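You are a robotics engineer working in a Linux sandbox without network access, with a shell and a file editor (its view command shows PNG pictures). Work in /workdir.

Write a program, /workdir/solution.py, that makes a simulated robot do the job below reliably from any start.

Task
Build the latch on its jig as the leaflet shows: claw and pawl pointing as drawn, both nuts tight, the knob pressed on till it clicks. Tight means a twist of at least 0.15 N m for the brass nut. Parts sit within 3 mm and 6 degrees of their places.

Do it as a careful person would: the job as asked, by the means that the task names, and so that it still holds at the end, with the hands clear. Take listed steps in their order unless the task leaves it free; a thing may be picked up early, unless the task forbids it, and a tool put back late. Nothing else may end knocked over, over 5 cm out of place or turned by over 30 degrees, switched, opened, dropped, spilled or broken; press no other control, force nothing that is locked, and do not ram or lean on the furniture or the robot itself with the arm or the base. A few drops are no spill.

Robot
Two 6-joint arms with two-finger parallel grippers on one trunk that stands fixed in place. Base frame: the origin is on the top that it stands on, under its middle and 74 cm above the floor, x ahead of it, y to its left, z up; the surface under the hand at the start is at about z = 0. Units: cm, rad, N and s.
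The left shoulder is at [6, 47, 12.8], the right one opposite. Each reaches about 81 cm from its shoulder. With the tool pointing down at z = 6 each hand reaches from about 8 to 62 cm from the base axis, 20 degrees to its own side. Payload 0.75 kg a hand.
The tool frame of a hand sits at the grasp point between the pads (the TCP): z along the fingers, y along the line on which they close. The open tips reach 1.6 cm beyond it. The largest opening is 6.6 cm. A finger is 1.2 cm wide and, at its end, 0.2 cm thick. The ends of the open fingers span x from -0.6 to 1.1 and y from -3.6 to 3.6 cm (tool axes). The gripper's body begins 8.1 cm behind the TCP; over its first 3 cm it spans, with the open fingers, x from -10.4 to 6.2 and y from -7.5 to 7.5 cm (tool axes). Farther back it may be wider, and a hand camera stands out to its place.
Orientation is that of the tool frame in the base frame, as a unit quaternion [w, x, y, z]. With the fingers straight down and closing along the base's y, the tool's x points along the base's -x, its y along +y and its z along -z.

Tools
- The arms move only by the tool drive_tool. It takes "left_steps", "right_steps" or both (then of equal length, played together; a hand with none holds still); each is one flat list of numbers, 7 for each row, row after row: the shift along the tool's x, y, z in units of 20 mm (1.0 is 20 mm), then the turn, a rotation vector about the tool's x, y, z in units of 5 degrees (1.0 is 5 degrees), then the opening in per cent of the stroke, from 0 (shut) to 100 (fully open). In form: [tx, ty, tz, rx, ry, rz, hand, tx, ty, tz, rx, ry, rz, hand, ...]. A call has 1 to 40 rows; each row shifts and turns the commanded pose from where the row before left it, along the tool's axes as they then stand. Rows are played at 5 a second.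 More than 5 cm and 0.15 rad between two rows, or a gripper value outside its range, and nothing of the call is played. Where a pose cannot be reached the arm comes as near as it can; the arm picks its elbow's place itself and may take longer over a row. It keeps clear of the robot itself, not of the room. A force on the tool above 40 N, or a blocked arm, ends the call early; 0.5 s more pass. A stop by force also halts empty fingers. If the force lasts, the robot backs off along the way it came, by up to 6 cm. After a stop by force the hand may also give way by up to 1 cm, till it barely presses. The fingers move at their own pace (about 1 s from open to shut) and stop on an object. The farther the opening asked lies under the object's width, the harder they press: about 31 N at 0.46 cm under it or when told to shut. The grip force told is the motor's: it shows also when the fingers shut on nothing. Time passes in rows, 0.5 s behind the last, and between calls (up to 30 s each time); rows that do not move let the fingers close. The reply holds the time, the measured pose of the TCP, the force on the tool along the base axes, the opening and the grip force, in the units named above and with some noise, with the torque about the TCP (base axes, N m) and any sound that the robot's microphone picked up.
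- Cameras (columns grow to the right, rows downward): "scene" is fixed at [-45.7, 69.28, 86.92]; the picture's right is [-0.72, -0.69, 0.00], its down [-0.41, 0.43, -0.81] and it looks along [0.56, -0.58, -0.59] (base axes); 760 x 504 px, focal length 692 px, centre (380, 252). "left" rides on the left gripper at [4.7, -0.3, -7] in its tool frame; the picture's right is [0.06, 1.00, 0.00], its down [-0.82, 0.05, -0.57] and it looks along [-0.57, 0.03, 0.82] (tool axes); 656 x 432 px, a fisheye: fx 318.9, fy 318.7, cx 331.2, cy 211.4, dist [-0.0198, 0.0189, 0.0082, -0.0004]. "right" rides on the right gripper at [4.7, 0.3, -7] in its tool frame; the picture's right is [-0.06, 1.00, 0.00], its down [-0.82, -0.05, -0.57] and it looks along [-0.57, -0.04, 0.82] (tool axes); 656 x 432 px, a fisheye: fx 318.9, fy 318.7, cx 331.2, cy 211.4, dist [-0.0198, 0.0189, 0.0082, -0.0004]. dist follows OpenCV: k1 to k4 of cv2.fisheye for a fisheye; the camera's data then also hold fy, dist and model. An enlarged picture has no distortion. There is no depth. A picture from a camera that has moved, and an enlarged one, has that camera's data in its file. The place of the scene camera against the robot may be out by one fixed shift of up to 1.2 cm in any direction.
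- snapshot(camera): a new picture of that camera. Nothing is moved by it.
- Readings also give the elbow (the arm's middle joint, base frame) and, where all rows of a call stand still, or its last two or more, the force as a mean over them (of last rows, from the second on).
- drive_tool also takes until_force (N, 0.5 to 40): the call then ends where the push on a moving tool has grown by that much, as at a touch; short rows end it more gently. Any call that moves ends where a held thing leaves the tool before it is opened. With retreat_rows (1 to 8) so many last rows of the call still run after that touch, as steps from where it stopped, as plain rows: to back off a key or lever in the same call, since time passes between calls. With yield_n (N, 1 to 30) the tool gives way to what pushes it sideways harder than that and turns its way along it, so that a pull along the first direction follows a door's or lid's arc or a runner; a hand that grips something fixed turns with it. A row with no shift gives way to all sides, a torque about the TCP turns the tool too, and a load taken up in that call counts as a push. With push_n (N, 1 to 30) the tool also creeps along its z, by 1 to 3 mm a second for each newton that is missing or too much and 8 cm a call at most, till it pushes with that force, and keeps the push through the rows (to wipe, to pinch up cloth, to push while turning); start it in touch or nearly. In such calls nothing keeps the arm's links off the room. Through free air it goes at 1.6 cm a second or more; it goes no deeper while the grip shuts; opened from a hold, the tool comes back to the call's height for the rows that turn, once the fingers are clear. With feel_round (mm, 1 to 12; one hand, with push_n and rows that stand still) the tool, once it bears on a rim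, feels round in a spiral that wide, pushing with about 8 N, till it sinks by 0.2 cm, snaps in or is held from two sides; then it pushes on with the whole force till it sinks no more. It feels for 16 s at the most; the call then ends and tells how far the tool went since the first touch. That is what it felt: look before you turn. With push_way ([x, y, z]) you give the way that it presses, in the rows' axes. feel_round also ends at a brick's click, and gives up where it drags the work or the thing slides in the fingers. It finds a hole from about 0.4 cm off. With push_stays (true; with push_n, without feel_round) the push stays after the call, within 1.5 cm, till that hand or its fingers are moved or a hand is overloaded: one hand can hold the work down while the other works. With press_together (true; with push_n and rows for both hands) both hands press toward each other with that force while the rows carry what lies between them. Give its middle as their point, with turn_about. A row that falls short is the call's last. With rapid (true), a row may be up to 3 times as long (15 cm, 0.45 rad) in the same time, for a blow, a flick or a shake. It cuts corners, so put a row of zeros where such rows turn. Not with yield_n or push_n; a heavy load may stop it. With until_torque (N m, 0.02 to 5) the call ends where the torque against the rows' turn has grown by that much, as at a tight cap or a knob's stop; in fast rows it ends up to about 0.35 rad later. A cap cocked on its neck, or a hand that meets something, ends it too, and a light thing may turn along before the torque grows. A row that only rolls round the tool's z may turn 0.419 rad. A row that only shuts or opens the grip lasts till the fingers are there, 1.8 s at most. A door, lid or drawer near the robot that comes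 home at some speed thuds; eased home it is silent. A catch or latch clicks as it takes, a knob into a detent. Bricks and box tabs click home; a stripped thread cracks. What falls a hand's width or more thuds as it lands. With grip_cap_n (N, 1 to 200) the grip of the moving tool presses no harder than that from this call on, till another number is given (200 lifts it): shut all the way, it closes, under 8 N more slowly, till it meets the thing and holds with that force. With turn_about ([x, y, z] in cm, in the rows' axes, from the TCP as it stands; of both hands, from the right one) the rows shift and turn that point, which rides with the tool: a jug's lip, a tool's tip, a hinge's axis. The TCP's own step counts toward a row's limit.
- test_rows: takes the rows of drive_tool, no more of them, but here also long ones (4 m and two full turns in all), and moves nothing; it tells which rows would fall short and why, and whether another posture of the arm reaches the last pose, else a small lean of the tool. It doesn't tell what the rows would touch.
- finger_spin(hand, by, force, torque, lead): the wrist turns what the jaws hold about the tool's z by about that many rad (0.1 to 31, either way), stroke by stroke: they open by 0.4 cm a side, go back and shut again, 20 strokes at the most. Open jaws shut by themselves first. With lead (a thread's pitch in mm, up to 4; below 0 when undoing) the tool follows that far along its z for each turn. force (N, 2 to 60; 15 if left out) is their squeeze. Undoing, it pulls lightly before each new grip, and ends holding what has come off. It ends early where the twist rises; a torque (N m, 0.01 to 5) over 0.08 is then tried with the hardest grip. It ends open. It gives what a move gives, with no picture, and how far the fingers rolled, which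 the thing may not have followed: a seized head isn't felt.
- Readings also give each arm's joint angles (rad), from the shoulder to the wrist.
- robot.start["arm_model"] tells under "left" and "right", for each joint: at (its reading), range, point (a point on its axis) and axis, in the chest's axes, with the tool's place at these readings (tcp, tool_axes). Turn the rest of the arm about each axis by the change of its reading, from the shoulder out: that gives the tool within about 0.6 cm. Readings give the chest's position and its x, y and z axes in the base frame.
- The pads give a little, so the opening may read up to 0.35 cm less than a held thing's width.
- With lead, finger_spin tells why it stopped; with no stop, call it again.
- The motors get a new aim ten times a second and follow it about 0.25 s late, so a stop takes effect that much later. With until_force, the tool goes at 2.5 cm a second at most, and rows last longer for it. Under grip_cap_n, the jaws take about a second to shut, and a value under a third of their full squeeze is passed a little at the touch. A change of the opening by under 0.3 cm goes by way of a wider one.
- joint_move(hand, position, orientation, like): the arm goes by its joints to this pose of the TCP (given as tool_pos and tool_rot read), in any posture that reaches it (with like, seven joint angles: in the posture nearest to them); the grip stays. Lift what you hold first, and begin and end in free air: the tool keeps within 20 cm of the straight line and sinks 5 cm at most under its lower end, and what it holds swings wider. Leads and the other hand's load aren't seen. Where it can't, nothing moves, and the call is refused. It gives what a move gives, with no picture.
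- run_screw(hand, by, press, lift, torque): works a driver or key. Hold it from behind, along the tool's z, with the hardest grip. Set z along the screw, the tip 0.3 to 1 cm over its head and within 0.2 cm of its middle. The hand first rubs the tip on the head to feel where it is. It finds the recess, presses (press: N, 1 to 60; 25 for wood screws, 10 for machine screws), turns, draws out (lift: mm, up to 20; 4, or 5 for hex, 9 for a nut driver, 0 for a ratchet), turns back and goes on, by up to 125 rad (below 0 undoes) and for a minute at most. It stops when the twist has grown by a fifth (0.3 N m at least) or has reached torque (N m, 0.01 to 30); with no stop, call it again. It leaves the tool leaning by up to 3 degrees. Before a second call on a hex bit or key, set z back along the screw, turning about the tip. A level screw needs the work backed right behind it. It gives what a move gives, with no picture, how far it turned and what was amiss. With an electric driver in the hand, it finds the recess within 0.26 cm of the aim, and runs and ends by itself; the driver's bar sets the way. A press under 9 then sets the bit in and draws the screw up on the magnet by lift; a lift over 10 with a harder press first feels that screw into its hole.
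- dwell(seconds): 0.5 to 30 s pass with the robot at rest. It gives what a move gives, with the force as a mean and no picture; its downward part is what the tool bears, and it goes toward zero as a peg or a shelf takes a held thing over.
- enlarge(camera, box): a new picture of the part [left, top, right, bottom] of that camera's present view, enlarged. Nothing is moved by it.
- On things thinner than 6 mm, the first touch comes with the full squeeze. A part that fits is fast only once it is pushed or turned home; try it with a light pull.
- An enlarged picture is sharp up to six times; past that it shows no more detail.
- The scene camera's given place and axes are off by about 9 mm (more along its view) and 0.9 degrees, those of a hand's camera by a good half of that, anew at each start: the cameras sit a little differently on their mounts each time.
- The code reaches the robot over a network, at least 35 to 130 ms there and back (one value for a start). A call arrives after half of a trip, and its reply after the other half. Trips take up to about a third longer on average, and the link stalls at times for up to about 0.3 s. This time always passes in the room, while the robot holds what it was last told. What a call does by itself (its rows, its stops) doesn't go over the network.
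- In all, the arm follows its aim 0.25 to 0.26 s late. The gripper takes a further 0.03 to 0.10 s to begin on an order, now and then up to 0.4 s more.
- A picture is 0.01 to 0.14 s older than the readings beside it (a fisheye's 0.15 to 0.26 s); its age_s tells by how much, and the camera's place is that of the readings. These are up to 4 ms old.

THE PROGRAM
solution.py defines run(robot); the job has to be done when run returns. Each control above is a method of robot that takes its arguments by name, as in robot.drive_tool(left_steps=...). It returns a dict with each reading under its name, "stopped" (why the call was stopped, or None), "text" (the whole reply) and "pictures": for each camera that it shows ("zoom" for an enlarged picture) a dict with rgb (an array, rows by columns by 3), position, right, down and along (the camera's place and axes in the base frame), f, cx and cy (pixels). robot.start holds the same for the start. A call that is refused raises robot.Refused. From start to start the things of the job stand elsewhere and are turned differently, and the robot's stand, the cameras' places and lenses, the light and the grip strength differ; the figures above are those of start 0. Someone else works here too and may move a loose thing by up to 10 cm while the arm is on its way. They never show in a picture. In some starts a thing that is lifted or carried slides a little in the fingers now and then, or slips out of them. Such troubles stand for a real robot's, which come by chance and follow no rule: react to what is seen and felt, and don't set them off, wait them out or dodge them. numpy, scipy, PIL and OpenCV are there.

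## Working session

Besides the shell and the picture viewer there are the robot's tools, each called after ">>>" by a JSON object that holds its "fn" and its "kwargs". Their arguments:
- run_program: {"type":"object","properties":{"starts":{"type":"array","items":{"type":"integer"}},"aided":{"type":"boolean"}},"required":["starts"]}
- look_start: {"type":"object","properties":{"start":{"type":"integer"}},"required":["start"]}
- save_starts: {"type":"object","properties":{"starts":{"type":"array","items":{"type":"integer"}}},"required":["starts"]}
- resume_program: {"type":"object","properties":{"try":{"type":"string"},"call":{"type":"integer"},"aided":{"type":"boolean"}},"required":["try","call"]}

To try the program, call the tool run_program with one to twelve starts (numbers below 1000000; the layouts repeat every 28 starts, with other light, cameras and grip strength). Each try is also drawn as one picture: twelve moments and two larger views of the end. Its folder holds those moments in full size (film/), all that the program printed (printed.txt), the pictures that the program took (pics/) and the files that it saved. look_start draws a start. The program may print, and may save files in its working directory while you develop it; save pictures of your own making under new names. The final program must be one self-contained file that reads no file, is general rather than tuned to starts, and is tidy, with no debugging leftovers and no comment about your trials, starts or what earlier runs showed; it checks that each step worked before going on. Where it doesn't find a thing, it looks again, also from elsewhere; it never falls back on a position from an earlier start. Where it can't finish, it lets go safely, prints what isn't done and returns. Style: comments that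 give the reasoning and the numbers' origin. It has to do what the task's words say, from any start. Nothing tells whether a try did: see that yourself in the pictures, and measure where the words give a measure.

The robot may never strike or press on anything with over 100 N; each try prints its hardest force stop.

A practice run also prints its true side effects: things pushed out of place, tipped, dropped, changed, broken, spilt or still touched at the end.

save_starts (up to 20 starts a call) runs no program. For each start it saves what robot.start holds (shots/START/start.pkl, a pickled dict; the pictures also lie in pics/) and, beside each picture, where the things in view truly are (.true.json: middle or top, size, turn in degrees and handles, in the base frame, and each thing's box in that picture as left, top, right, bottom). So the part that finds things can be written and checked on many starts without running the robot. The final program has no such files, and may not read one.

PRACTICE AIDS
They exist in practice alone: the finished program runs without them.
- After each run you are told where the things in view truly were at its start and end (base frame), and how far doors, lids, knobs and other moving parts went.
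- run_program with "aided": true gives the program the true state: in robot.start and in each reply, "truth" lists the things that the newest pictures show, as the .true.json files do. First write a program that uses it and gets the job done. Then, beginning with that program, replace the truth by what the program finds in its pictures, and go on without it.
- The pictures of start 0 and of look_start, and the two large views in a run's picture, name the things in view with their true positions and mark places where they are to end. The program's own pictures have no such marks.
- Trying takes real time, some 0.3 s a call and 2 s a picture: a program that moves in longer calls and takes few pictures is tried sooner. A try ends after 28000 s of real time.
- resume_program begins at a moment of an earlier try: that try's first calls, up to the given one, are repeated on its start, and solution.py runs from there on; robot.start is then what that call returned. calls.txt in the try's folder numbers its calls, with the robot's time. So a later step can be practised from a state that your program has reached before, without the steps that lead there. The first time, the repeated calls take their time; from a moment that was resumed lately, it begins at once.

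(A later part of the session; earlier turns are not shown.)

```bash
cd /workdir && d=$(ls -d runs/*start325) && awk '{d=$2-p; p=$2; printf "%s:%s%.1f ", $1, substr($4,1,1), d}' $d/calls.txt | fold -w 200 | tail -n +22; echo; for f in runs/041_start259/log.txt runs/048_start291/log.txt; do echo == $f; awk '/LEVER pawl/{n++} n==1' $f | cut -c1-170 | head -75; done
```

```text
 479:d1.4 480:d1.4 481:d1.0 482:d1.8 483:d1.2 484:d1.0 485:d1.0 486:d1.4 487:d2.2 488:j0.9 489:d1.6 490:d1.2 491:d0.8 492:d1.2 493:d1.2 494:d1.0 495:d1.4 496:d1.4 497:d1.4 498:d1.4 499:d1.4 500:d1.4 5
01:d1.4 502:d1.4 503:d1.4 504:d1.4 505:d1.4 506:d1.4 507:d1.4 508:d1.4 509:d1.4 510:d1.4 511:d1.4 512:d1.8 513:e0.1 514:d4.6 515:d1.6 516:e0.1 517:d4.0 518:d7.1 519:e0.1 520:d2.2 521:d1.4 522:e0.1 523
:d1.5 524:d1.2 525:d1.2 526:d1.4 527:d1.4 528:d1.4 529:d1.0 530:d1.0 531:d1.2 532:d1.0 533:d1.0 534:d1.4 535:d8.6 536:d1.3 537:j0.8 538:d1.6 539:d1.9 540:d3.4 541:e0.1 542:d4.6 543:d1.4 544:e0.1 545:d
2.0 546:d1.2 547:d1.4 548:d1.4 549:d1.4 550:d1.2 551:d1.0 552:d1.4 553:d2.2 554:d2.4 555:d1.8 556:e0.1 557:d4.5 558:d2.4 559:e0.1 560:d5.1 561:d1.4 562:e0.1 563:d1.5 564:d1.2 565:d1.2 566:d1.4 567:d1.
4 568:d1.2 569:d1.0 570:d1.4 571:d2.2 572:d2.4 573:d1.6 574:e0.1 575:d4.7 576:d2.5 577:e0.1 578:d5.0 579:d1.4 580:e0.1 581:d1.5 582:d1.1 583:d1.3 584:d1.4 585:d1.4 586:d1.2 587:d1.0 588:d1.4 589:d2.2 
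590:d2.4 591:d1.6 592:e0.1 593:d4.4 594:d5.9 595:e0.0 596:d2.2 597:d1.4 598:e0.1 599:d1.5 600:d1.2 601:d1.2 602:d1.4 603:d1.4 604:d1.4 605:d1.0 606:d1.9 607:d1.2 608:d1.0 609:d1.0 610:d1.6 611:d1.0 61
2:j0.9 613:d1.4 614:d1.0 615:d0.8 616:d1.2 617:d1.0 618:d1.0 619:d1.6 620:d1.4 621:d1.4 622:d1.4 623:d1.4 624:d1.4 625:d1.4 626:d1.4 627:d1.4 628:d1.4 629:d1.4 630:d1.4 631:d1.4 632:d1.4 633:d1.4 634:
d1.4 635:d1.4 636:d1.4 637:d1.4 638:d1.5 639:d1.0 640:d1.1 641:d1.2 642:d1.0 643:d1.0 644:d1.4 645:d1.0 646:j0.8 647:d1.4 648:d1.2 649:d0.8 650:d1.2 651:d1.0 652:d1.0 653:d1.6 654:d1.4 655:d1.4 656:d1
.4 657:d1.8 658:e0.1 659:d4.8 660:d1.6 661:e0.1 662:d5.0 663:d7.1 664:e0.1 665:d2.2 666:d1.4 667:e0.1 668:d1.5 669:d1.2 670:d1.2 671:d1.4 672:d1.4 673:d1.4 674:d1.0 675:d1.8 676:d1.2 677:d1.0 678:d1.0
 679:d1.6 680:d5.3 681:j0.9 682:d1.5 683:d1.9 684:d1.6 685:d1.2 686:e0.1 687:d4.3 688:d1.4 689:e0.1 690:d1.9 691:d1.2 692:d1.2 693:d1.4 694:d1.4 695:d1.2 696:d1.0 697:d1.4 698:d2.2 699:d2.4 700:d1.6 7
01:e0.1 702:d4.6 703:d2.4 704:e0.1 705:d4.3 706:d1.4 707:e0.1 708:d2.7 709:d1.2 710:d1.2 711:d1.4 712:d1.4 713:d1.2 714:d1.0 715:d1.5 716:d2.2 717:d2.4 718:d1.6 719:e0.1 720:d3.9 721:d2.4 722:e0.1 723
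:d4.3 724:d1.4 725:e0.1 726:d2.7 727:d1.2 728:d1.2 729:d1.4 730:d1.4 731:d1.2 732:d1.0 733:d1.4 734:d2.4 735:d2.4 736:d1.6 737:e0.1 738:d4.1 739:d5.6 740:e0.1 741:d2.1 742:d1.4 743:e0.1 744:d1.5 745:d
1.2 746:d1.1 747:d1.5 748:d1.5 749:d1.5 750:d1.0 751:d1.8 752:d1.2 753:d1.0 754:d1.0 755:d1.5 756:d0.9 757:j0.9 758:d1.4 759:d1.0 760:d0.7 761:d1.2 762:d1.0 763:d1.0 764:d1.6 765:d1.4 766:d1.4 767:d1.
4 768:d1.5 769:d1.3 770:d1.5 771:d1.3 772:d1.4 773:d1.4 774:d1.4 775:d1.4 776:d1.4 777:d1.4 778:d1.5 779:d1.4 780:d1.4 781:d1.4 782:d1.4 783:d1.4 784:d1.0 785:d1.2 786:d1.2 787:d1.0 788:d1.0 789:d1.4 
790:d0.9 791:j0.8 792:d1.4 793:d1.0 794:d0.8 795:d1.2 796:d1.0 797:d1.0 798:d1.6 799:d1.4 800:d1.4 801:d1.4 802:d1.4 803:d1.4 804:d1.4 805:d1.4 806:d1.4 807:d1.4 808:d1.4 809:d1.4 810:d1.4 811:d1.4 81
2:d1.4 813:d1.4 814:d1.5 815:d1.3 816:d1.5 817:d1.3 818:d1.0 819:d1.2 820:d1.2 821:d1.0 822:d1.0 823:d1.6 824:d1.0 825:j0.8 826:d1.4 827:d1.0 828:d0.8 829:d1.2 830:d1.0 831:d1.0 832:d1.4 833:d1.4 834:
d1.4 835:d1.4 836:d1.8 837:e0.1 838:d4.6 839:d1.6 840:e0.1 841:d4.0 842:d7.1 843:e0.1 844:d2.1 845:d1.6 846:e0.1 847:d1.5 848:d1.2 849:d1.2 850:d1.3 851:d1.7 852:d1.4 853:d1.1 854:d1.8 855:d1.2 856:d1
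.0 857:d1.0 858:d1.4 859:d7.3 860:j0.8 861:d1.6 862:d1.8 863:d2.4 864:d1.3 865:e0.0 866:d4.7 867:d1.4 868:e0.1 869:d3.0 870:d1.2 871:d1.2 872:d1.4 873:d1.4 874:d1.0 875:d1.0 876:d1.3 877:d2.3 878:d3.0
 879:d1.6 880:e0.1 881:d4.3 882:d3.0 883:e0.1 884:d4.4 885:d1.4 886:e0.1 887:d2.8 888:d1.2 889:d1.2 890:d1.4 891:d1.4 892:d1.2 893:d1.0 894:d1.4 895:d2.4 896:d2.4 897:d1.6 898:e0.1 899:d4.1 900:d2.5 9
01:e0.1 902:d4.4 903:d1.4 904:e0.0 905:d2.9 906:d1.2 907:d1.2 908:d1.4 909:d1.6 910:d1.3 911:d1.0 912:d1.4 913:d2.4 914:d2.4 915:d1.6 916:e0.1 917:d3.9 918:d2.4 919:e0.1 920:d2.1 921:d1.4 922:e0.1 923
:d1.4 924:d1.2 925:d1.3 926:d1.4 927:d1.5 928:d1.5 929:d1.0 930:d3.0 931:d1.1 932:d1.0 933:d1.1 934:d1.8 935:d0.9 936:j0.8 937:d1.4 938:d1.2 939:d0.8 940:d1.2 941:d1.0 942:d1.0 943:d1.4 944:d1.4 945:d
1.5 946:d1.4 947:d1.3 948:d1.5 949:d1.4 950:d1.4 951:d1.4 952:d1.4 953:d1.4 954:d1.4 955:d1.4 956:d1.4 957:d1.4 958:d1.4 959:d1.4 960:d1.4 961:d1.4 962:d1.4 963:d1.0 964:d1.2 965:d1.2 966:d1.0 967:d1.
0 968:d1.4 969:d1.0 970:j0.8 971:d1.4 972:d1.0 973:d0.8 974:d1.2 975:d1.0 976:d1.0 977:d1.4 978:d1.4 979:d1.4 980:d1.4 981:d1.4 982:d1.4 983:d1.4 984:d1.4 985:d1.4 986:d1.4 987:d1.4 988:d1.4 989:d1.4 
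990:d1.4 991:d1.4 992:d1.4 993:d1.4 994:d1.4 995:d1.4 996:d1.4 997:d1.0 998:d1.3 999:d1.2 1000:d1.0 1001:d1.0 1002:d1.4 1003:d1.0 1004:j0.8 1005:d1.4 1006:d1.2 1007:d0.8 1008:d1.2 1009:d1.0 1010:d1.0 
1011:d1.4 1012:d1.4 1013:d1.4 1014:d1.4 1015:d1.4 1016:d1.4 1017:d1.4 1018:d1.4 1019:d1.4 1020:d1.4 1021:d1.4 1022:d1.4 1023:d1.3 1024:d1.5 1025:d1.4 1026:d1.3 1027:d1.5 1028:d1.3 1029:d1.4 1030:d1.4 
1031:d1.8 1032:e0.1 1033:d4.7 1034:d1.6 1035:e0.1 1036:d3.4 1037:d6.3 1038:d1.2 
== runs/041_start259/log.txt
  852 LEVER pawl -3.62
  862   v87 r nut ok sup 0.97 shown 0.95 sur 0 [ 0.22 -0.36  0.1 ] [-0.14  0.29  0.11] post 0.96 
  862 refound 0.31
  865 creep 28 [-0.04 -0.4   1.11]
  866 creep 20 [0.58 0.07 0.64]
  866   v88 r nut ok sup 0.97 shown 0.96 sur 0 [-0.07 -0.08 -0.38] [-0.03  0.09 -0.12] post 0.97 
  868 creep 13 [ 0.4  -0.43  0.16]
  869 creep 8 [ 0.79 -0.81 -1.31]
  870 creep 4 [ 0.38 -0.89  0.41]
  873 grip nut 20.70 20.50 [ 0.15 -0.11  0.32 -0.   -0.   -0.  ]
  873 ROLL -2.75 2.55 -1.62
  879 creep 6 [-1.23 -0.32 -2.44]
  880 creep 2.50 [-1.13  0.07 -2.48]
  881 creep 0 [-0.19  0.01 -2.08]
  892 slackened [ 0.05 -0.02 -0.15] [5.8 8.9 0.4] 19.00
  895 STRAIGHTEN pawl -3.62
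  901   v89 r pawl ok sup 0.85 shown 0.45 sur 3 [ 0.67 -0.    0.02] [-0.01  0.42  5.12] post 0.86 
  901 refound 2.70
  907 creep 28 [-0.02  0.4   0.6 ]
  908 creep 20 [-0.52 -0.02  2.6 ]
  908   v90 r pawl ok sup 0.84 shown 0.51 sur 1 [-0.26 -0.13  0.06] [-0.04  0.18  0.1 ] post 0.82 
  913 creep 13 [0.41 0.69 1.14]
  914 creep 8 [-0.26 -0.05 -0.05]
  915 creep 4 [ 0.13  0.32 -0.65]
  918 grip pawl 19.20 19.00 [-1.36 -1.75 -0.04  0.   -0.   -0.  ]
  919 creep 0 [ 0.02  0.23 -0.03]
  920 creep 0 [ 0.02  0.12 -0.03]
  928   v91 r jig ok sup 0.82 shown 0.44 sur 0 [-0.09  0.09 -0.49] [ 0.07  0.02 -0.06] post 0.79 
  928 STRAYED pawl 0.80 0.85
  928   v91 r pawl ok sup 0.85 shown 0.46 sur 4 [-1.63  0.79  0.59] [-3.04 -2.32  3.61] post 0.86 
  928 STRAIGHTEN pawl 3.59
  942   v92 r pawl ok sup 0.82 shown 0.55 sur 1 [0.06 0.65 0.2 ] [ 0.23  0.17 -2.84] post 0.79 
  942 refound 1.91
  950 creep 28 [-0.04 -0.47  1.78]
  951 creep 20 [-0.03  0.41  0.68]
  951   v93 r pawl ok sup 0.73 shown 0.54 sur 1 [-0.28  0.06  0.12] [-0.02  0.12  0.18] post 0.69 
  956 creep 13 [ 0.2  -0.36  0.53]
  957 creep 8 [ 0.26  0.37 -0.51]
  958 creep 4 [0.79 0.01 0.04]
  960 grip pawl 19.80 19.00 [ 1.05  2.12  0.49  0.    0.   -0.01]
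  961 creep 0 [0.01 0.41 0.  ]
  962 creep 0 [0.05 0.34 0.03]
  972   v94 r jig ok sup 0.88 shown 0.46 sur 1 [ 0.08 -0.49 -0.37] [-0.14 -0.01 -0.14] post 0.87 
  972   v94 r pawl ok sup 0.83 shown 0.50 sur 5 [0.15 2.21 0.35] [-1.2  -0.98  6.99] post 0.84 
  972 STRAIGHTEN pawl 6.97
  983   v95 r pawl ok sup 0.82 shown 0.39 sur 0 [-0.3  -0.6  -0.46] [-0.11  0.01 -0.35] post 0.82 
  983 refound 0.64
  992 creep 28 [-0.58  1.06  0.6 ]
  993 creep 20 [-0.11  0.72  0.09]
  993   v96 r pawl ok sup 0.80 shown 0.37 sur 0 [-0.21  0.05  0.09] [-0.17 -0.04 -0.02] post 0.84 
  998 creep 13 [-0.44  0.26  0.76]
  999 creep 8 [-0.72 -0.77 -1.23]
 1000 creep 4 [-0.86 -0.65 -0.17]
 1002 grip pawl 18.70 19.00 [-1.17  0.65 -0.61 -0.   -0.01 -0.01]
 1004 creep 0 [0.57 0.1  0.16]
 1005 creep 0 [ 0.66 -0.1   0.25]
 1015   v97 r jig ok sup 0.89 shown 0.45 sur 0 [0.09 0.21 0.  ] [ 0.01 -0.01 -0.07] post 0.87 
 1015   v97 r pawl ok sup 0.81 shown 0.50 sur 1 [0.66 0.75 0.68] [-0.86 -0.92  2.65] post 0.83 
 1029   v98 r nut ok sup 0.97 shown 0.95 sur 0 [0.19 0.07 0.33] [-0.13  0.28  0.04] post 0.96 
 1029 refound 0.33
 1032 creep 28 [-0.43  0.79  1.01]
 1033 creep 20 [-0.71  0.09 -0.35]
 1033   v99 r nut ok sup 0.95 shown 0.96 sur 1 [-0.53  0.04 -1.13] [ 0.06  0.03 -0.35] post 0.94 
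 1035 creep 13 [-0.89  0.91  0.89]
 1036 creep 8 [-0.35  0.56  1.09]
 1037 creep 4 [-0.17 -0.86 -1.85]
 1039 grip nut 20.40 20.50 [ 0.78 -0.24 -0.16  0.   -0.    0.  ]
 1039 before release [  0.64   0.24   0.61   0.3    0.38 150.4 ]
 1039 ROLL -2.75 2.55 -1.61
 1044 creep 6 [ 0.39 -0.    0.92]
 1045 creep 2.50 [ 0.13 -0.68 -0.26]
 1046 creep 0 [ 0.25 -0.4   0.54]
 1049   ! call 565 drive_tool stopped in row 5 (right hand): the torque grew by the amount asked; the commanded pose is now the measured one | right joints allow a turn a
 1054 creep 6 [-0.74  0.3  -0.1 ]
 1055 creep 2.50 [-0.71 -0.06  0.06]
== runs/048_start291/log.txt
  739 LEVER pawl -3.60
  747   v75 r nut ok sup 0.88 shown 0.94 sur 0 [-0.17 -0.26  0.44] [-0.1  -0.07 -0.02] post 0.88 | true [ 6.1  0.2 -0.7] yaw -0 tilt 0
  747 refound 0.16
  751 creep 28 [-1.22 -0.72 -0.98]
  752 creep 20 [-0.62  0.58  0.1 ]
  752   v76 r nut ok sup 0.91 shown 0.95 sur 0 [ 0.05  0.06 -0.39] [ 0.   -0.07  0.31] post 0.91 | true [ 6.1  0.2 -0.6] yaw -0 tilt 0
  754 creep 13 [-0.26  0.84 -0.2 ]
  755 creep 8 [ 0.88 -1.06 -0.98]
  756 creep 4 [ 0.14 -0.83 -0.05]
  759 grip nut 20.30 20.50 [-0.2   0.01  0.35  0.    0.   -0.01]
  759 ROLL -2.75 2.55 -0.53
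  765 creep 6 [ 0.48  0.27 -1.25]
  766 creep 2.50 [0.6  0.28 0.96]
  768 creep 0 [1.13 0.86 0.95]
  779 slackened [-0.06  0.02 -0.06] [4.2 7.1 3.6] 19.10
  783 STRAIGHTEN pawl -3.60
  789 STRAYED pawl 0.79 0.85
  789   v77 r pawl ok sup 0.85 shown 0.39 sur 1 [-0.78 -1.18 -4.08] [-3.21  3.19  2.92] post 0.87 | true [7.8 0.7 3.3] yaw 0 tilt 0
  789 refound 6.32
  789 RECOVER Trouble('the pawl needs another grip')
  808   v78 r nut ok sup 0.95 shown 0.95 sur 0 [-0.32  1.    0.47] [ 0.03  0.92 -0.18] post 0.94 | true [ 6.3 -0.7 -0.9] yaw -0 tilt 0
  808 refound 0.90
  811 creep 28 [-0.  -0.4  1.7]
  812 creep 20 [ 0.   -0.41  0.73]
  812   v79 r nut ok sup 0.95 shown 0.95 sur 0 [-0.18 -0.02 -0.14] [ 0.1  -0.12 -0.22] post 0.94 | true [ 6.5 -0.7 -0.8] yaw -0 tilt 0
  814 creep 13 [0.59 0.04 1.02]
  815 creep 8 [0.78 0.11 0.43]
  816 creep 4 [ 0.15 -0.77 -1.65]
  819 grip nut 19.10 20.50 [ 0.33  0.48  1.43  0.   -0.    0.  ]
  819 before release [ -0.57  -0.81  -0.05   0.22   1.07 165.03]
  819 ROLL -2.75 2.55 2.61
  826 creep 6 [-0.15 -1.31 -1.43]
  827 creep 2.50 [0.7  0.4  0.67]
  828 creep 0 [ 0.59 -0.02  1.08]
  832   ! call 525 drive_tool stopped in row 7 (right hand): the torque grew by the amount asked; the commanded pose is now the measured one | right joints allow a turn a
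  839 creep 6 [-1.91  0.38 -1.7 ]
  840 creep 2.50 [-2.96 -0.99 -4.36]
  841 creep 0 [-2.08 -0.88 -2.08]
  844 tighten [-0.1   0.01  0.04] [-1.4 -2.7  1.7] -0.76 19.10
  846 tighten [-0.04  0.1   0.14] [-0.1 -2.4  2.8] -0.72 19.00
  847 tighten [-0.02  0.09  0.3 ] [ 0.2 -2.2  2.5] -0.68 19.00
  849 tighten [-0.21  0.22  0.34] [3.1 2.3 4.9] -0.65 19.10
  850 tighten [-0.07  0.    0.48] [0.9 0.  1.5] -0.61 19.00
  854   v80 r jig ok sup 0.83 shown 0.14 sur 0 [ 0.   -0.11 -0.25] [-0.04 -0.02 -0.  ] post 0.83 
  854   v80 r nut ok sup 0.85 shown 0.95 sur 0 [-0.18 -0.11 -0.18] [ 0.19 -0.34 -0.2 ] post 0.82 | true [ 6.1 -0.  -0.7] yaw -0 tilt 0
  854 INSPECT left nut [ 0.1  -0.24] [-0.14] 0.39 0.00
  862   v81 r jig ok sup 0.78 shown 0.46 sur 2 [ 0.19  0.61 -0.98] [0.04 0.03 0.13] post 0.74 
  862 STRAYED pawl 0.78 0.83
  862   v81 r pawl ok sup 0.83 shown 0.42 sur 2 [0.77 2.63 0.87] [-0.06  0.   -2.11] post 0.79 | true [ 7.  -2.9  2.4] yaw 1 tilt 0
```

```bash
cd /workdir && grep -E "grip pawl [0-9.]+ 18.00" runs/*/log.txt | cut -c1-150; echo; grep -E "RELAY (pawl|claw)" runs/*/log.txt | cut -c1-150; echo; grep -E "grip claw [0-9.]+ 23.70" runs/*/log.txt | cut -c1-150; cat dev/drop2.py; cat dev/off.py
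```

```text
runs/035_start216/log.txt:  524 grip pawl 19.00 18.00 [-0.19  2.74 -0.68 -0.    0.    0.  ]
runs/037_start229/log.txt:  614 grip pawl 18.80 18.00 [-0.83  1.72 -0.23 -0.    0.   -0.01]
runs/040_start308/log.txt:  453 grip pawl 19.10 18.00 [ 0.68  0.04 -0.12  0.    0.    0.  ]

runs/013_start12/log.txt:  281 RELAY pawl left 3.89 0.44 [164.02 -52.97   0.  ]
runs/016_start3/log.txt:  372 RELAY claw right 2.83 1.00 [172.4  -1.5   0. ]
runs/021_start0/log.txt:  336 RELAY pawl right 3.71 0.00 [195.8  11.6   0. ]
runs/021_start20/log.txt:   94 RELAY claw right 3.38 0.44 [166.64 113.76   0.  ]
runs/021_start6/log.txt:  374 RELAY claw right 1.45 0.11 [143.36  61.24   0.  ]
runs/024_start20/log.txt:  104 RELAY claw right 3.21 0.44 [166.64 113.76   0.  ]
runs/024_start20/log.txt:  788 RELAY claw right 2.62 1.00 [116.64 -86.24   0.  ]
runs/024_start20/log.txt: 1093 RELAY claw right 3.09 1.00 [116.64 -86.24   0.  ]
runs/024_start20/log.txt: 1398 RELAY claw right 2.81 1.00 [116.64 -86.24   0.  ]
runs/024_start20/log.txt: 1669 RELAY claw right 3.11 1.00 [116.64 -86.24   0.  ]
runs/024_start3/log.txt:  386 RELAY claw right 1.43 0.11 [141.64 -11.24   0.  ]
runs/025_start48/log.txt:   86 RELAY claw right 3.22 0.44 [166.64 113.76   0.  ] 0.01 0.00
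runs/025_start48/log.txt:  140 RELAY claw right 10.62 0.25 [162.54 125.49   8.4 ] 179.18 180.00
runs/025_start48/log.txt:  173 RELAY claw right 12.44 1.78 [137.07 145.15  42.39] 179.88 75.00
runs/025_start50/log.txt:  317 RELAY pawl right 1.08 0.00 [127.03  15.98   0.  ] 0.01 0.00
runs/027_start37/log.txt:  458 RELAY claw left 1.96 0.11 [118.76 -86.64   0.  ] 0.02 0.00
runs/027_start57/log.txt:  552 RELAY claw right 10.26 0.00 [219.94  14.27   8.4 ] 179.06 180.00
runs/027_start57/log.txt:  611 RELAY claw right 9.87 1.78 [154.54 -24.85   7.8 ] 179.75 75.00
runs/027_start61/log.txt:  470 RELAY pawl right 12.70 1.78 [146.57 187.81  25.09] 171.17 70.00
runs/027_start62/log.txt:  345 RELAY claw right 1.79 0.11 [118.76 -11.64   0.  ] 0.00 0.00
runs/027_start66/log.txt:  396 RELAY pawl right 8.57 1.78 [145.94 104.13  24.26] 163.38 60.00
runs/032_start202/log.txt:  398 RELAY claw right 1.58 0.11 [143.36  61.24   0.  ] 0.01 0.00
runs/032_start205/log.txt:  482 RELAY claw left 1.20 0.00 [118.76 -86.64   0.  ] 0.02 0.00
runs/035_start216/log.txt:  100 RELAY claw right 3.22 0.25 [128.5 107.6   0. ] 0.00 0.00
runs/035_start216/log.txt:  483 RELAY pawl right 1.06 0.00 [ 132.97 -115.98    0.  ] 0.00 0.00
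runs/035_start218/log.txt:  350 RELAY pawl right 1.28 0.00 [127.03  15.98   0.  ] 0.02 0.00
runs/037_start229/log.txt:  582 RELAY pawl right 1.65 0.00 [243.4  -9.2   0. ] 0.02 0.00
runs/037_start230/log.txt:  496 RELAY claw right 1.49 0.11 [143.36  61.24   0.  ] 0.01 0.00
runs/037_start234/log.txt:  462 RELAY pawl right 8.79 1.78 [145.94 104.13  24.26] 163.10 60.00
runs/040_start300/log.txt:  148 RELAY claw right 5.68 0.25 [178.5 107.6   0. ] 0.02 0.00
runs/040_start302/log.txt:  319 RELAY pawl right 0.97 0.00 [127.03  15.98   0.  ] 0.01 0.00
runs/040_start308/log.txt:  423 RELAY pawl right 4.93 0.00 [195.8 -13.4   0. ] 0.04 0.00
runs/041_start258/log.txt:  583 RELAY claw right 1.22 0.11 [118.76  13.36   0.  ] 0.01 0.00
runs/048_start286/log.txt:  488 RELAY claw right 1.35 0.11 [143.36  61.24   0.  ] 0.00 0.00
runs/048_start289/log.txt:  406 RELAY claw left 1.58 0.11 [193.36 -63.76   0.  ] 0.01 0.00
runs/052_start261/log.txt:  421 RELAY claw left 1.47 0.00 [118.76 -86.64   0.  ] 0.01 0.00

runs/021_start20/log.txt:  115 grip claw 25.70 23.70 [ 1.13  0.93 -0.19  0.    0.    0.01]
runs/021_start6/log.txt:  407 grip claw 25.30 23.70 [-0.16  0.57 -0.78  0.    0.01 -0.01]
runs/024_start20/log.txt:  128 grip claw 25.40 23.70 [ 0.53  1.3  -0.18 -0.   -0.    0.  ]
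runs/024_start3/log.txt:  426 grip claw 25.40 23.70 [ 0.12 -0.61 -0.04  0.   -0.   -0.01]
runs/025_start48/log.txt:  108 grip claw 25.60 23.70 [ 0.93  0.53 -0.21 -0.    0.    0.01]
runs/027_start37/log.txt:  492 grip claw 24.80 23.70 [ 0.14 -0.85 -0.78  0.01  0.    0.  ]
runs/027_start62/log.txt:  370 grip claw 25.00 23.70 [-0.15 -0.23 -0.29  0.    0.01 -0.  ]
runs/032_start202/log.txt:  420 grip claw 25.20 23.70 [ 0.07 -0.31 -0.71 -0.    0.    0.  ]
runs/032_start205/log.txt:  521 grip claw 24.60 23.70 [ 0.19  0.94 -0.05 -0.    0.    0.  ]
runs/037_start230/log.txt:  526 grip claw 25.10 23.70 [ 0.15 -0.55 -0.64 -0.   -0.    0.  ]
runs/041_start258/log.txt:  618 grip claw 25.00 23.70 [-0.28  2.7  -0.48 -0.   -0.01 -0.01]
runs/048_start286/log.txt:  508 grip claw 25.20 23.70 [ 0.08 -0.2  -0.24 -0.   -0.    0.  ]
runs/048_start289/log.txt:  446 grip claw 25.50 23.70 [ 1.14 -0.52  0.22 -0.    0.01 -0.  ]
runs/052_start261/log.txt:  460 grip claw 24.50 23.70 [-0.54  0.59  0.11 -0.   -0.   -0.  ]

# ---- dev: let a bolt or the pawl go low over the jig; stop once it is fitted
import re
START = int((re.findall(r'start(\d+)', os.getcwd()) or [0])[-1])
RNG = np.random.default_rng(START + 11)
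WHICH = ['left bolt', 'right bolt', 'pawl'][START % 3]
DROPS = [WHICH]
DEV['limit'] = 1500
_insert = Builder.insert
def insert(self, step, plan):
    if step.name in DROPS:
        DROPS.remove(step.name)
        arm = plan.arm
        for _ in range(20):
            off = self.jig.T[:3, :3] @ (np.array([RNG.uniform(-45, 45), RNG.uniform(-15, 30), 0]) - step.seat[:3, 3] * (1, 1, 0))
            q = arm.joints_for(shift(*off) @ raised(plan.goal, 45 if step.kind == 'pawl' else 42) @ inv(arm.load.local), slack=0.05)
            if q is not None and self.gap_under_way(arm, q, self.obstacles(arm)) > 2: break
        self.travel(arm, q)
        say('DROP', step.kind, 'from', apply(inv(self.jig.T), arm.load.middle()))
        arm.grip = 60.0
        arm.follow([], rest=3)
        arm.set_opening(0)
    return _insert(self, step, plan)
Builder.insert = insert
_by_edges = Finder.by_edges
def by_edges(self, arm, view, kind):
    with open('edges.pkl', 'ab') as f:
        pickle.dump(dict(kind=kind, rgb=view.rgb, f=view.f, centre=view.centre, viewT=view.T, others=[(getattr(o, 'kind', None), o.T) for o in self.in_front(arm)], opening=arm.opening, truth=DEV['truth'], no=DEV['n']), f)
    return _by_edges(self, arm, view, kind)
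Finder.by_edges = by_edges
_checkpoint = checkpoint
def checkpoint(room, name):
    _checkpoint(room, name)
    if name == WHICH: raise RuntimeError('dev end')
"""Offline helper: load a checkpoint with a stub robot."""
import sys, os, importlib.util, glob, pickle
import numpy as np
np.set_printoptions(precision=2, suppress=True, linewidth=170)
def load():
    text = ''.join(open(p).read() for p in sorted(glob.glob('/workdir/src/[a-z]_*.py'))) + open('/workdir/dev/log.py').read()
    g = {'__name__': 'sol'}
    exec(compile(text, 'sol', 'exec'), g)
    g['say'] = lambda *a: None
    return g
class Stub:
    n = 0
    class Refused(Exception): pass
    def test_rows(self, **kw): return {'text': ''}
def room(g, path):
    b = g['restore'](path, Stub())
    b.park = lambda arm: None
    return b
```

```bash
cd /workdir && d=$(ls -d runs/*start336) && cat $d/printed.txt; ls $d/pics | tail -70 | tr '\n' ' '; grep -n enlarge $d/calls.txt | tail -36 | awk '{printf "%s ", $1}'; echo; grep -l "plan_righting" dev/*.py; cat final.py
```

```text
Beginning the step again: the bolt is not where it was.
Beginning the step again: the pawl has slipped out of the fingers.
Beginning the step again: the pawl has slipped out of the fingers.
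Beginning the step again: the fingers did not close well on the pawl.
Beginning the step again: the fingers did not close well on the pawl.
Beginning the step again: the fingers did not close well on the pawl.
Beginning the step again: the fingers did not close well on the pawl.
Beginning the step again: the pawl needs another grip.
Beginning the step again: the fingers are held back over the pawl.
Beginning the step again: the fingers did not close well on the pawl.
Not done: the fingers did not close well on the pawl. Not fitted: pawl, claw, strap, left nut, right nut, knob.
188_zoom.json 188_zoom.png 191_zoom.json 191_zoom.png 196_zoom.json 196_zoom.png 199_zoom.json 199_zoom.png 207_zoom.json 207_zoom.png 211_zoom.json 211_zoom.png 214_zoom.json 214_zoom.png 222_zoom.json 222_zoom.png 228_zoom.json 228_zoom.png 231_zoom.json 231_zoom.png 236_zoom.json 236_zoom.png 239_zoom.json 239_zoom.png 247_zoom.json 247_zoom.png 253_zoom.json 253_zoom.png 255_zoom.json 255_zoom.png 259_zoom.json 259_zoom.png 262_zoom.json 262_zoom.png 269_zoom.json 269_zoom.png 276_zoom.json 276_zoom.png 278_zoom.json 278_zoom.png 284_zoom.json 284_zoom.png 287_zoom.json 287_zoom.png 300_zoom.json 300_zoom.png 303_zoom.json 303_zoom.png 317_zoom.json 317_zoom.png 320_zoom.json 320_zoom.png 333_zoom.json 333_zoom.png 337_zoom.json 337_zoom.png 348_zoom.json 348_zoom.png 356_zoom.json 356_zoom.png 359_zoom.json 359_zoom.png 367_zoom.json 367_zoom.png 370_zoom.json 370_zoom.png 383_zoom.json 383_zoom.png 386_zoom.json 386_zoom.png 151:151 160:160 163:163 167:167 170:170 177:177 180:180 183:183 191:191 196:196 199:199 203:203 206:206 213:213 219:219 221:221 224:224 227:227 234:234 240:240 242:242 248:248 251:251 263:263 266:266 279:279 282:282 295:295 298:298 309:309 316:316 319:319 327:327 330:330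 342:342 345:345 
dev/q4.py
"""Builds the tidy solution.py from src/."""
import ast, glob, re, sys
head = open('src/0_head.txt').read()
text = ''.join(open(p).read() for p in sorted(glob.glob('src/[a-z]_*.py')))
lines = [l for l in text.split('\n') if not re.match(r'\s*(note|checkpoint)\(.*\)$', l) and not l.endswith('# dev')]
text = head + '\n'.join(lines)
tree = ast.parse(text)
open('solution.py', 'w').write(text)
for n, l in enumerate(text.split('\n'), 1):
    if len(l) > 120: print('long', n, len(l), l.strip()[:70])
    if re.search(r'\bnote\(|checkpoint|open\(|pickle|truth|DEV', l): print('dev', n, l)
    if '#' in l and re.search(r'\b(starts?|trials?|runs?|tries|try)\b', l.split('#', 1)[1]): print('word', n, l.strip())
stores, loads = {}, set()
for node in ast.walk(tree):
    if isinstance(node, ast.Name): (loads.add(node.id) if isinstance(node.ctx, ast.Load) else stores.setdefault(node.id, node.lineno))
    elif isinstance(node, ast.Attribute): (loads.add(node.attr) if isinstance(node.ctx, ast.Load) else stores.setdefault(node.attr, node.lineno))
    elif isinstance(node, (ast.FunctionDef, ast.ClassDef)): stores.setdefault(node.name, node.lineno)
    elif isinstance(node, (ast.Import, ast.ImportFrom)):
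        for a in node.names: stores.setdefault(a.asname or a.name, node.lineno)
print('unused', {k: v for k, v in stores.items() if k not in loads and not k.startswith('_') and k != 'run'})
for f in ast.walk(tree):
    if isinstance(f, ast.FunctionDef):
        names = [n for n in ast.walk(f) if isinstance(n, ast.Name)]
        used = {n.id for n in names if isinstance(n.ctx, ast.Load)}
        idle = ({n.id for n in names if isinstance(n.ctx, ast.Store)} | {a.arg for a in f.args.args}) - used - {'_', 'self'}
        if idle: print('idle in', f.name, idle)
print(len(lines), 'lines')
```

```bash
cd /workdir && for f in runs/027_start61 runs/027_start66 runs/037_start234; do echo == $f; awk '/RELAY pawl/{n++} n>=1' $f/log.txt | grep -v "creep" | cut -c1-170 | head -22; done; cat dev/q4.py; python3 - <<'E'
import cv2, numpy as np
d='runs/056_start336/pics/'
ims=[cv2.resize(cv2.imread(d+'%d_zoom.png'%n),(560,420)) for n in (278,287,300,359,370,386)]
cv2.imwrite('view/g336.png', np.vstack([np.hstack(ims[:3]),np.hstack(ims[3:])]))
E
```

```text
== runs/027_start61
  470 RELAY pawl right 12.70 1.78 [146.57 187.81  25.09] 171.17 70.00
  487   v57 r pawl ok sup 0.86 shown 0.95 sur 4 [-2.9   0.94 -3.32] [-0.88  7.03  0.59] post 0.88 | true [-2.1  6.7  1.6] yaw 48 tilt 163
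  487 refound 6.23
  487 Traceback (most recent call last):
  File "solution.py", line 2176, in run
    builder.build()
    ~~~~~~~~~~~~~^^
  File "solution.py", line 2157, in build
    self.persist(self.fit, step)
    ~~~~~~~~~~~~^^^^^^^^^^^^^^^^
  File "solution.py", line 2149, in persist
    raise trouble
  File "solution.py", line 2146, in persist
    return action(*arguments)
  File "solution.py", line 2017, in fit
    plan = self.fetch(step)
  File "solution.py", line 1838, in fetch
    self.relay(things[0], step)
    ~~~~~~~~~~^^^^^^^^^^^^^^^^^
  File "solution.py", line 1819, in relay
    self.pick(thing, plan.arm, plan.grip)
    ~~~~~~~~~^^^^^^^^^^^^^^^^^^^^^^^^^^^^
== runs/027_start66
  396 RELAY pawl right 8.57 1.78 [145.94 104.13  24.26] 163.38 60.00
  403   v50 r pawl ok sup 0.80 shown 1.00 sur 1 [-0.08  0.79  0.78] [-0.47 -1.21 -0.78] post 0.79 | true [4.2 3.9 0.3] yaw 16 tilt 163
  403 refound 0.83
  408   v51 r pawl ok sup 0.77 shown 1.00 sur 1 [ 0.04 -0.22  0.38] [-0.04 -0.06  0.11] post 0.78 | true [4.2 3.9 0.2] yaw 15 tilt 163
  415 grip pawl 20.60 20.50 [ 0.26  0.23 -0.29 -0.    0.   -0.  ]
  418 STRAYED pawl 0.79 0.81
  418   v52 r pawl ok sup 0.81 shown 0.96 sur 0 [ 2.51  0.56 -0.03] [-1.17  0.2  -0.13] post 0.82 | true [ 4.3  3.5 -0.6] yaw 9 tilt 163
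  418 load pawl 20.60 [1.84 0.5  1.72] [-0.77 -0.67 -0.62]
  429 STRAYED pawl 0.62 0.72
  429   v53 r pawl ok sup 0.72 shown 0.97 sur 0 [-0.38  1.13  1.01] [-1.35 -0.45 -0.74] post 0.71 | true [-0.9  0.3 -1.1] yaw 17 tilt 60
  429 load pawl 20.60 [-1.41 -0.35  0.57] [0.48 1.35 0.72]
  457   v54 l pawl ok sup 0.85 shown 1.00 sur 0 [-5.07  2.43  0.33] [0.01 0.02 3.97] post 0.84 | true [-1.8  2.  -0.1] yaw 2 tilt 0
  457 PLAN pawl left 2.70 0.44 0.02
  462   v55 l pawl ok sup 0.86 shown 1.00 sur 0 [-0.69  0.22  0.07] [0.03 0.01 0.56] post 0.86 | true [-1.2  1.8 -0.1] yaw 1 tilt 0
  462 refound 0.74
  467   v56 l pawl ok sup 0.84 shown 1.00 sur 0 [-0.13 -0.16  0.02] [-0.01 -0.04  0.06] post 0.84 | true [-1.   1.8 -0.1] yaw 1 tilt 0
  474 grip pawl 20.50 20.50 [-0.14 -0.78 -1.    0.    0.    0.  ]
  476   v57 l pawl ok sup 0.81 shown 0.97 sur 1 [-0.8  -0.53  0.11] [ 0.18  0.2  -0.27] post 0.81 | true [-0.6  2.1  0.2] yaw 1 tilt 1
  476 load pawl 20.50 [ 0.13 -0.95 -0.04] [-0.06  0.26  0.27]
  483   v58 l jig ok sup 0.90 shown 0.38 sur 1 [0.54 0.01 0.67] [0.02 0.04 0.02] post 0.90 
  483   v58 l bolt ok sup 0.70 shown 0.25 sur 1 [0.17 0.12 0.15] [-0.05  0.1  -0.02] post 0.66 | true [ 1.4  4.8 -0.3] yaw 2 tilt 0
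  483 STRAYED pawl 0.79 0.85
== runs/037_start234
  462 RELAY pawl right 8.79 1.78 [145.94 104.13  24.26] 163.10 60.00
  472   v49 r pawl ok sup 0.88 shown 1.00 sur 1 [0.36 1.74 0.48] [-0.48 -1.15  0.28] post 0.88 
  472 refound 1.69
  478   v50 r pawl ok sup 0.82 shown 1.00 sur 0 [ 0.05 -0.16  0.14] [-0.14 -0.16  0.14] post 0.83 
  487 grip pawl 20.70 20.50 [ 0.87  2.33 -0.28 -0.    0.   -0.01]
  490   v51 r pawl ok sup 0.83 shown 0.98 sur 5 [1.71 0.69 0.83] [-0.18  1.31  0.83] post 0.82 
  490 load pawl 20.70 [ 0.46  1.92 -0.11] [1.51 0.27 0.21]
  506 STRAYED pawl 0.68 0.77
  506   v52 r pawl ok sup 0.77 shown 0.97 sur 0 [ 0.34 -0.53  1.1 ] [-0.79 -0.81  0.05] post 0.76 
  506 load pawl 20.70 [-0.74  0.06 -1.03] [ 0.02  1.12 -0.16]
  539   v53 l pawl ok sup 0.89 shown 1.00 sur 1 [-0.73  6.34 -0.08] [ 0.02  0.01 12.02] post 0.90 
  548 PLAN pawl right 1.66 0.00 0.04
  557   v54 r pawl ok sup 0.86 shown 1.00 sur 0 [ 0.72  0.91 -0.07] [ 0.07 -0.01 -0.09] post 0.87 
  557 refound 0.74
  567   v55 r pawl ok sup 0.87 shown 1.00 sur 1 [-0.25  0.17  0.08] [ 0.04 -0.01 -0.08] post 0.86 
  575 grip pawl 20.80 20.50 [ 0.6  -0.2  -0.12 -0.    0.   -0.  ]
  578   v56 r pawl ok sup 0.87 shown 0.99 sur 0 [-0.13  0.09  0.07] [-1.    0.61 -0.54] post 0.85 
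  578 load pawl 20.60 [ 0.14 -0.03 -0.04] [ 1.14 -0.21  0.53]
  591   v57 r jig ok sup 0.94 shown 0.38 sur 1 [-0.3  -0.45 -0.14] [-0.    0.08 -0.06] post 0.93 
  591   v57 r bolt NO sup 0.54 shown 0.18 sur 0 [-0.01  0.05 -0.33] [-0.   -0.09  0.02]  
  591 STRAYED pawl 0.42 0.92
  591   v57 r pawl ok sup 0.92 shown 0.99 sur 1 [-3.24 -2.24 -0.84] [ 0.05 -2.01  0.2 ] post 0.92 
import sys,time; sys.path.insert(0,'/workdir')
import solution as S, numpy as np, json, pickle,glob
from solution import *
class R:
    Refused=Exception
    start=pickle.load(open('/workdir/shots/0/start.pkl','rb'))
    def test_rows(self,**k): return {'text':'','stopped':None}
for k in CROSSWISE:
    t=Thing(k); t.local=t.shape.resting(turn('x',KINDS[k].topples)); print(k,'tilt %.1f'%tilt_of(t.local), t.middle(), 'upright', tilt_of(t.shape.resting(turn('x',3))))
    for p in CROSSWISE[k]:
        g=crosswise_grips(t,p,range(-50,41,10)); print('   ',len(g),len(crosswise_grips(t,p,STEEP)), [(l,round(tilt_of(t.shape.resting(untwist(np.r_[0,0,0,np.radians(l)*g[0].T[:3,1]]))))) for l in (-85,-80,-75,-70,-50,-40,-30,-25,-20,20,25,30,40,50,70,75,80,85)])
for k in ('bracket','strap'): print(k,tilt_of(SHAPES[k].resting(turn('x',8))),SHAPES[k].resting(np.eye(4))[2,3], tilt_of(SHAPES[k].resting(turn('x',180))))
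b=restore('/workdir/runs/024_start3/cp_bearings.pkl',Counting(R())); b.upset=set()
b.park=lambda a:None; b.clearance=0.0
for t in b.things: t.propped=False
rng=np.random.default_rng(int(sys.argv[1]))
for k in CROSSWISE:
    t=b.known(k)[0]; keep=t.local
    for i in range(6):
        t.local=lying_at(t,t.shape.resting(turn('x',KINDS[k].topples)),keep[:3,3]*(1,1,0)+np.r_[rng.normal(0,20,2),0],[rng.uniform(0,360)])[0]
        out=[];t0=time.time()
        for j in range(3):
            p=b.plan_righting(t)
            if not p: out.append(None);break
            out.append('%s cost %.1f lean %.0f w %.0f pick %.0f put %.0f'%(p.arm.side[0],p.cost,tilt_of(p.goal),p.grip.width,tilt_of(t.T@p.grip.T@DOWN),tilt_of(p.goal@p.grip.T@DOWN)))
            t.local=t.shape.resting(p.goal)
            if not t.toppled(): break
        print(k,keep[:2,3].round(),out,'%.1fs'%(time.time()-t0))
    t.local=keep
```

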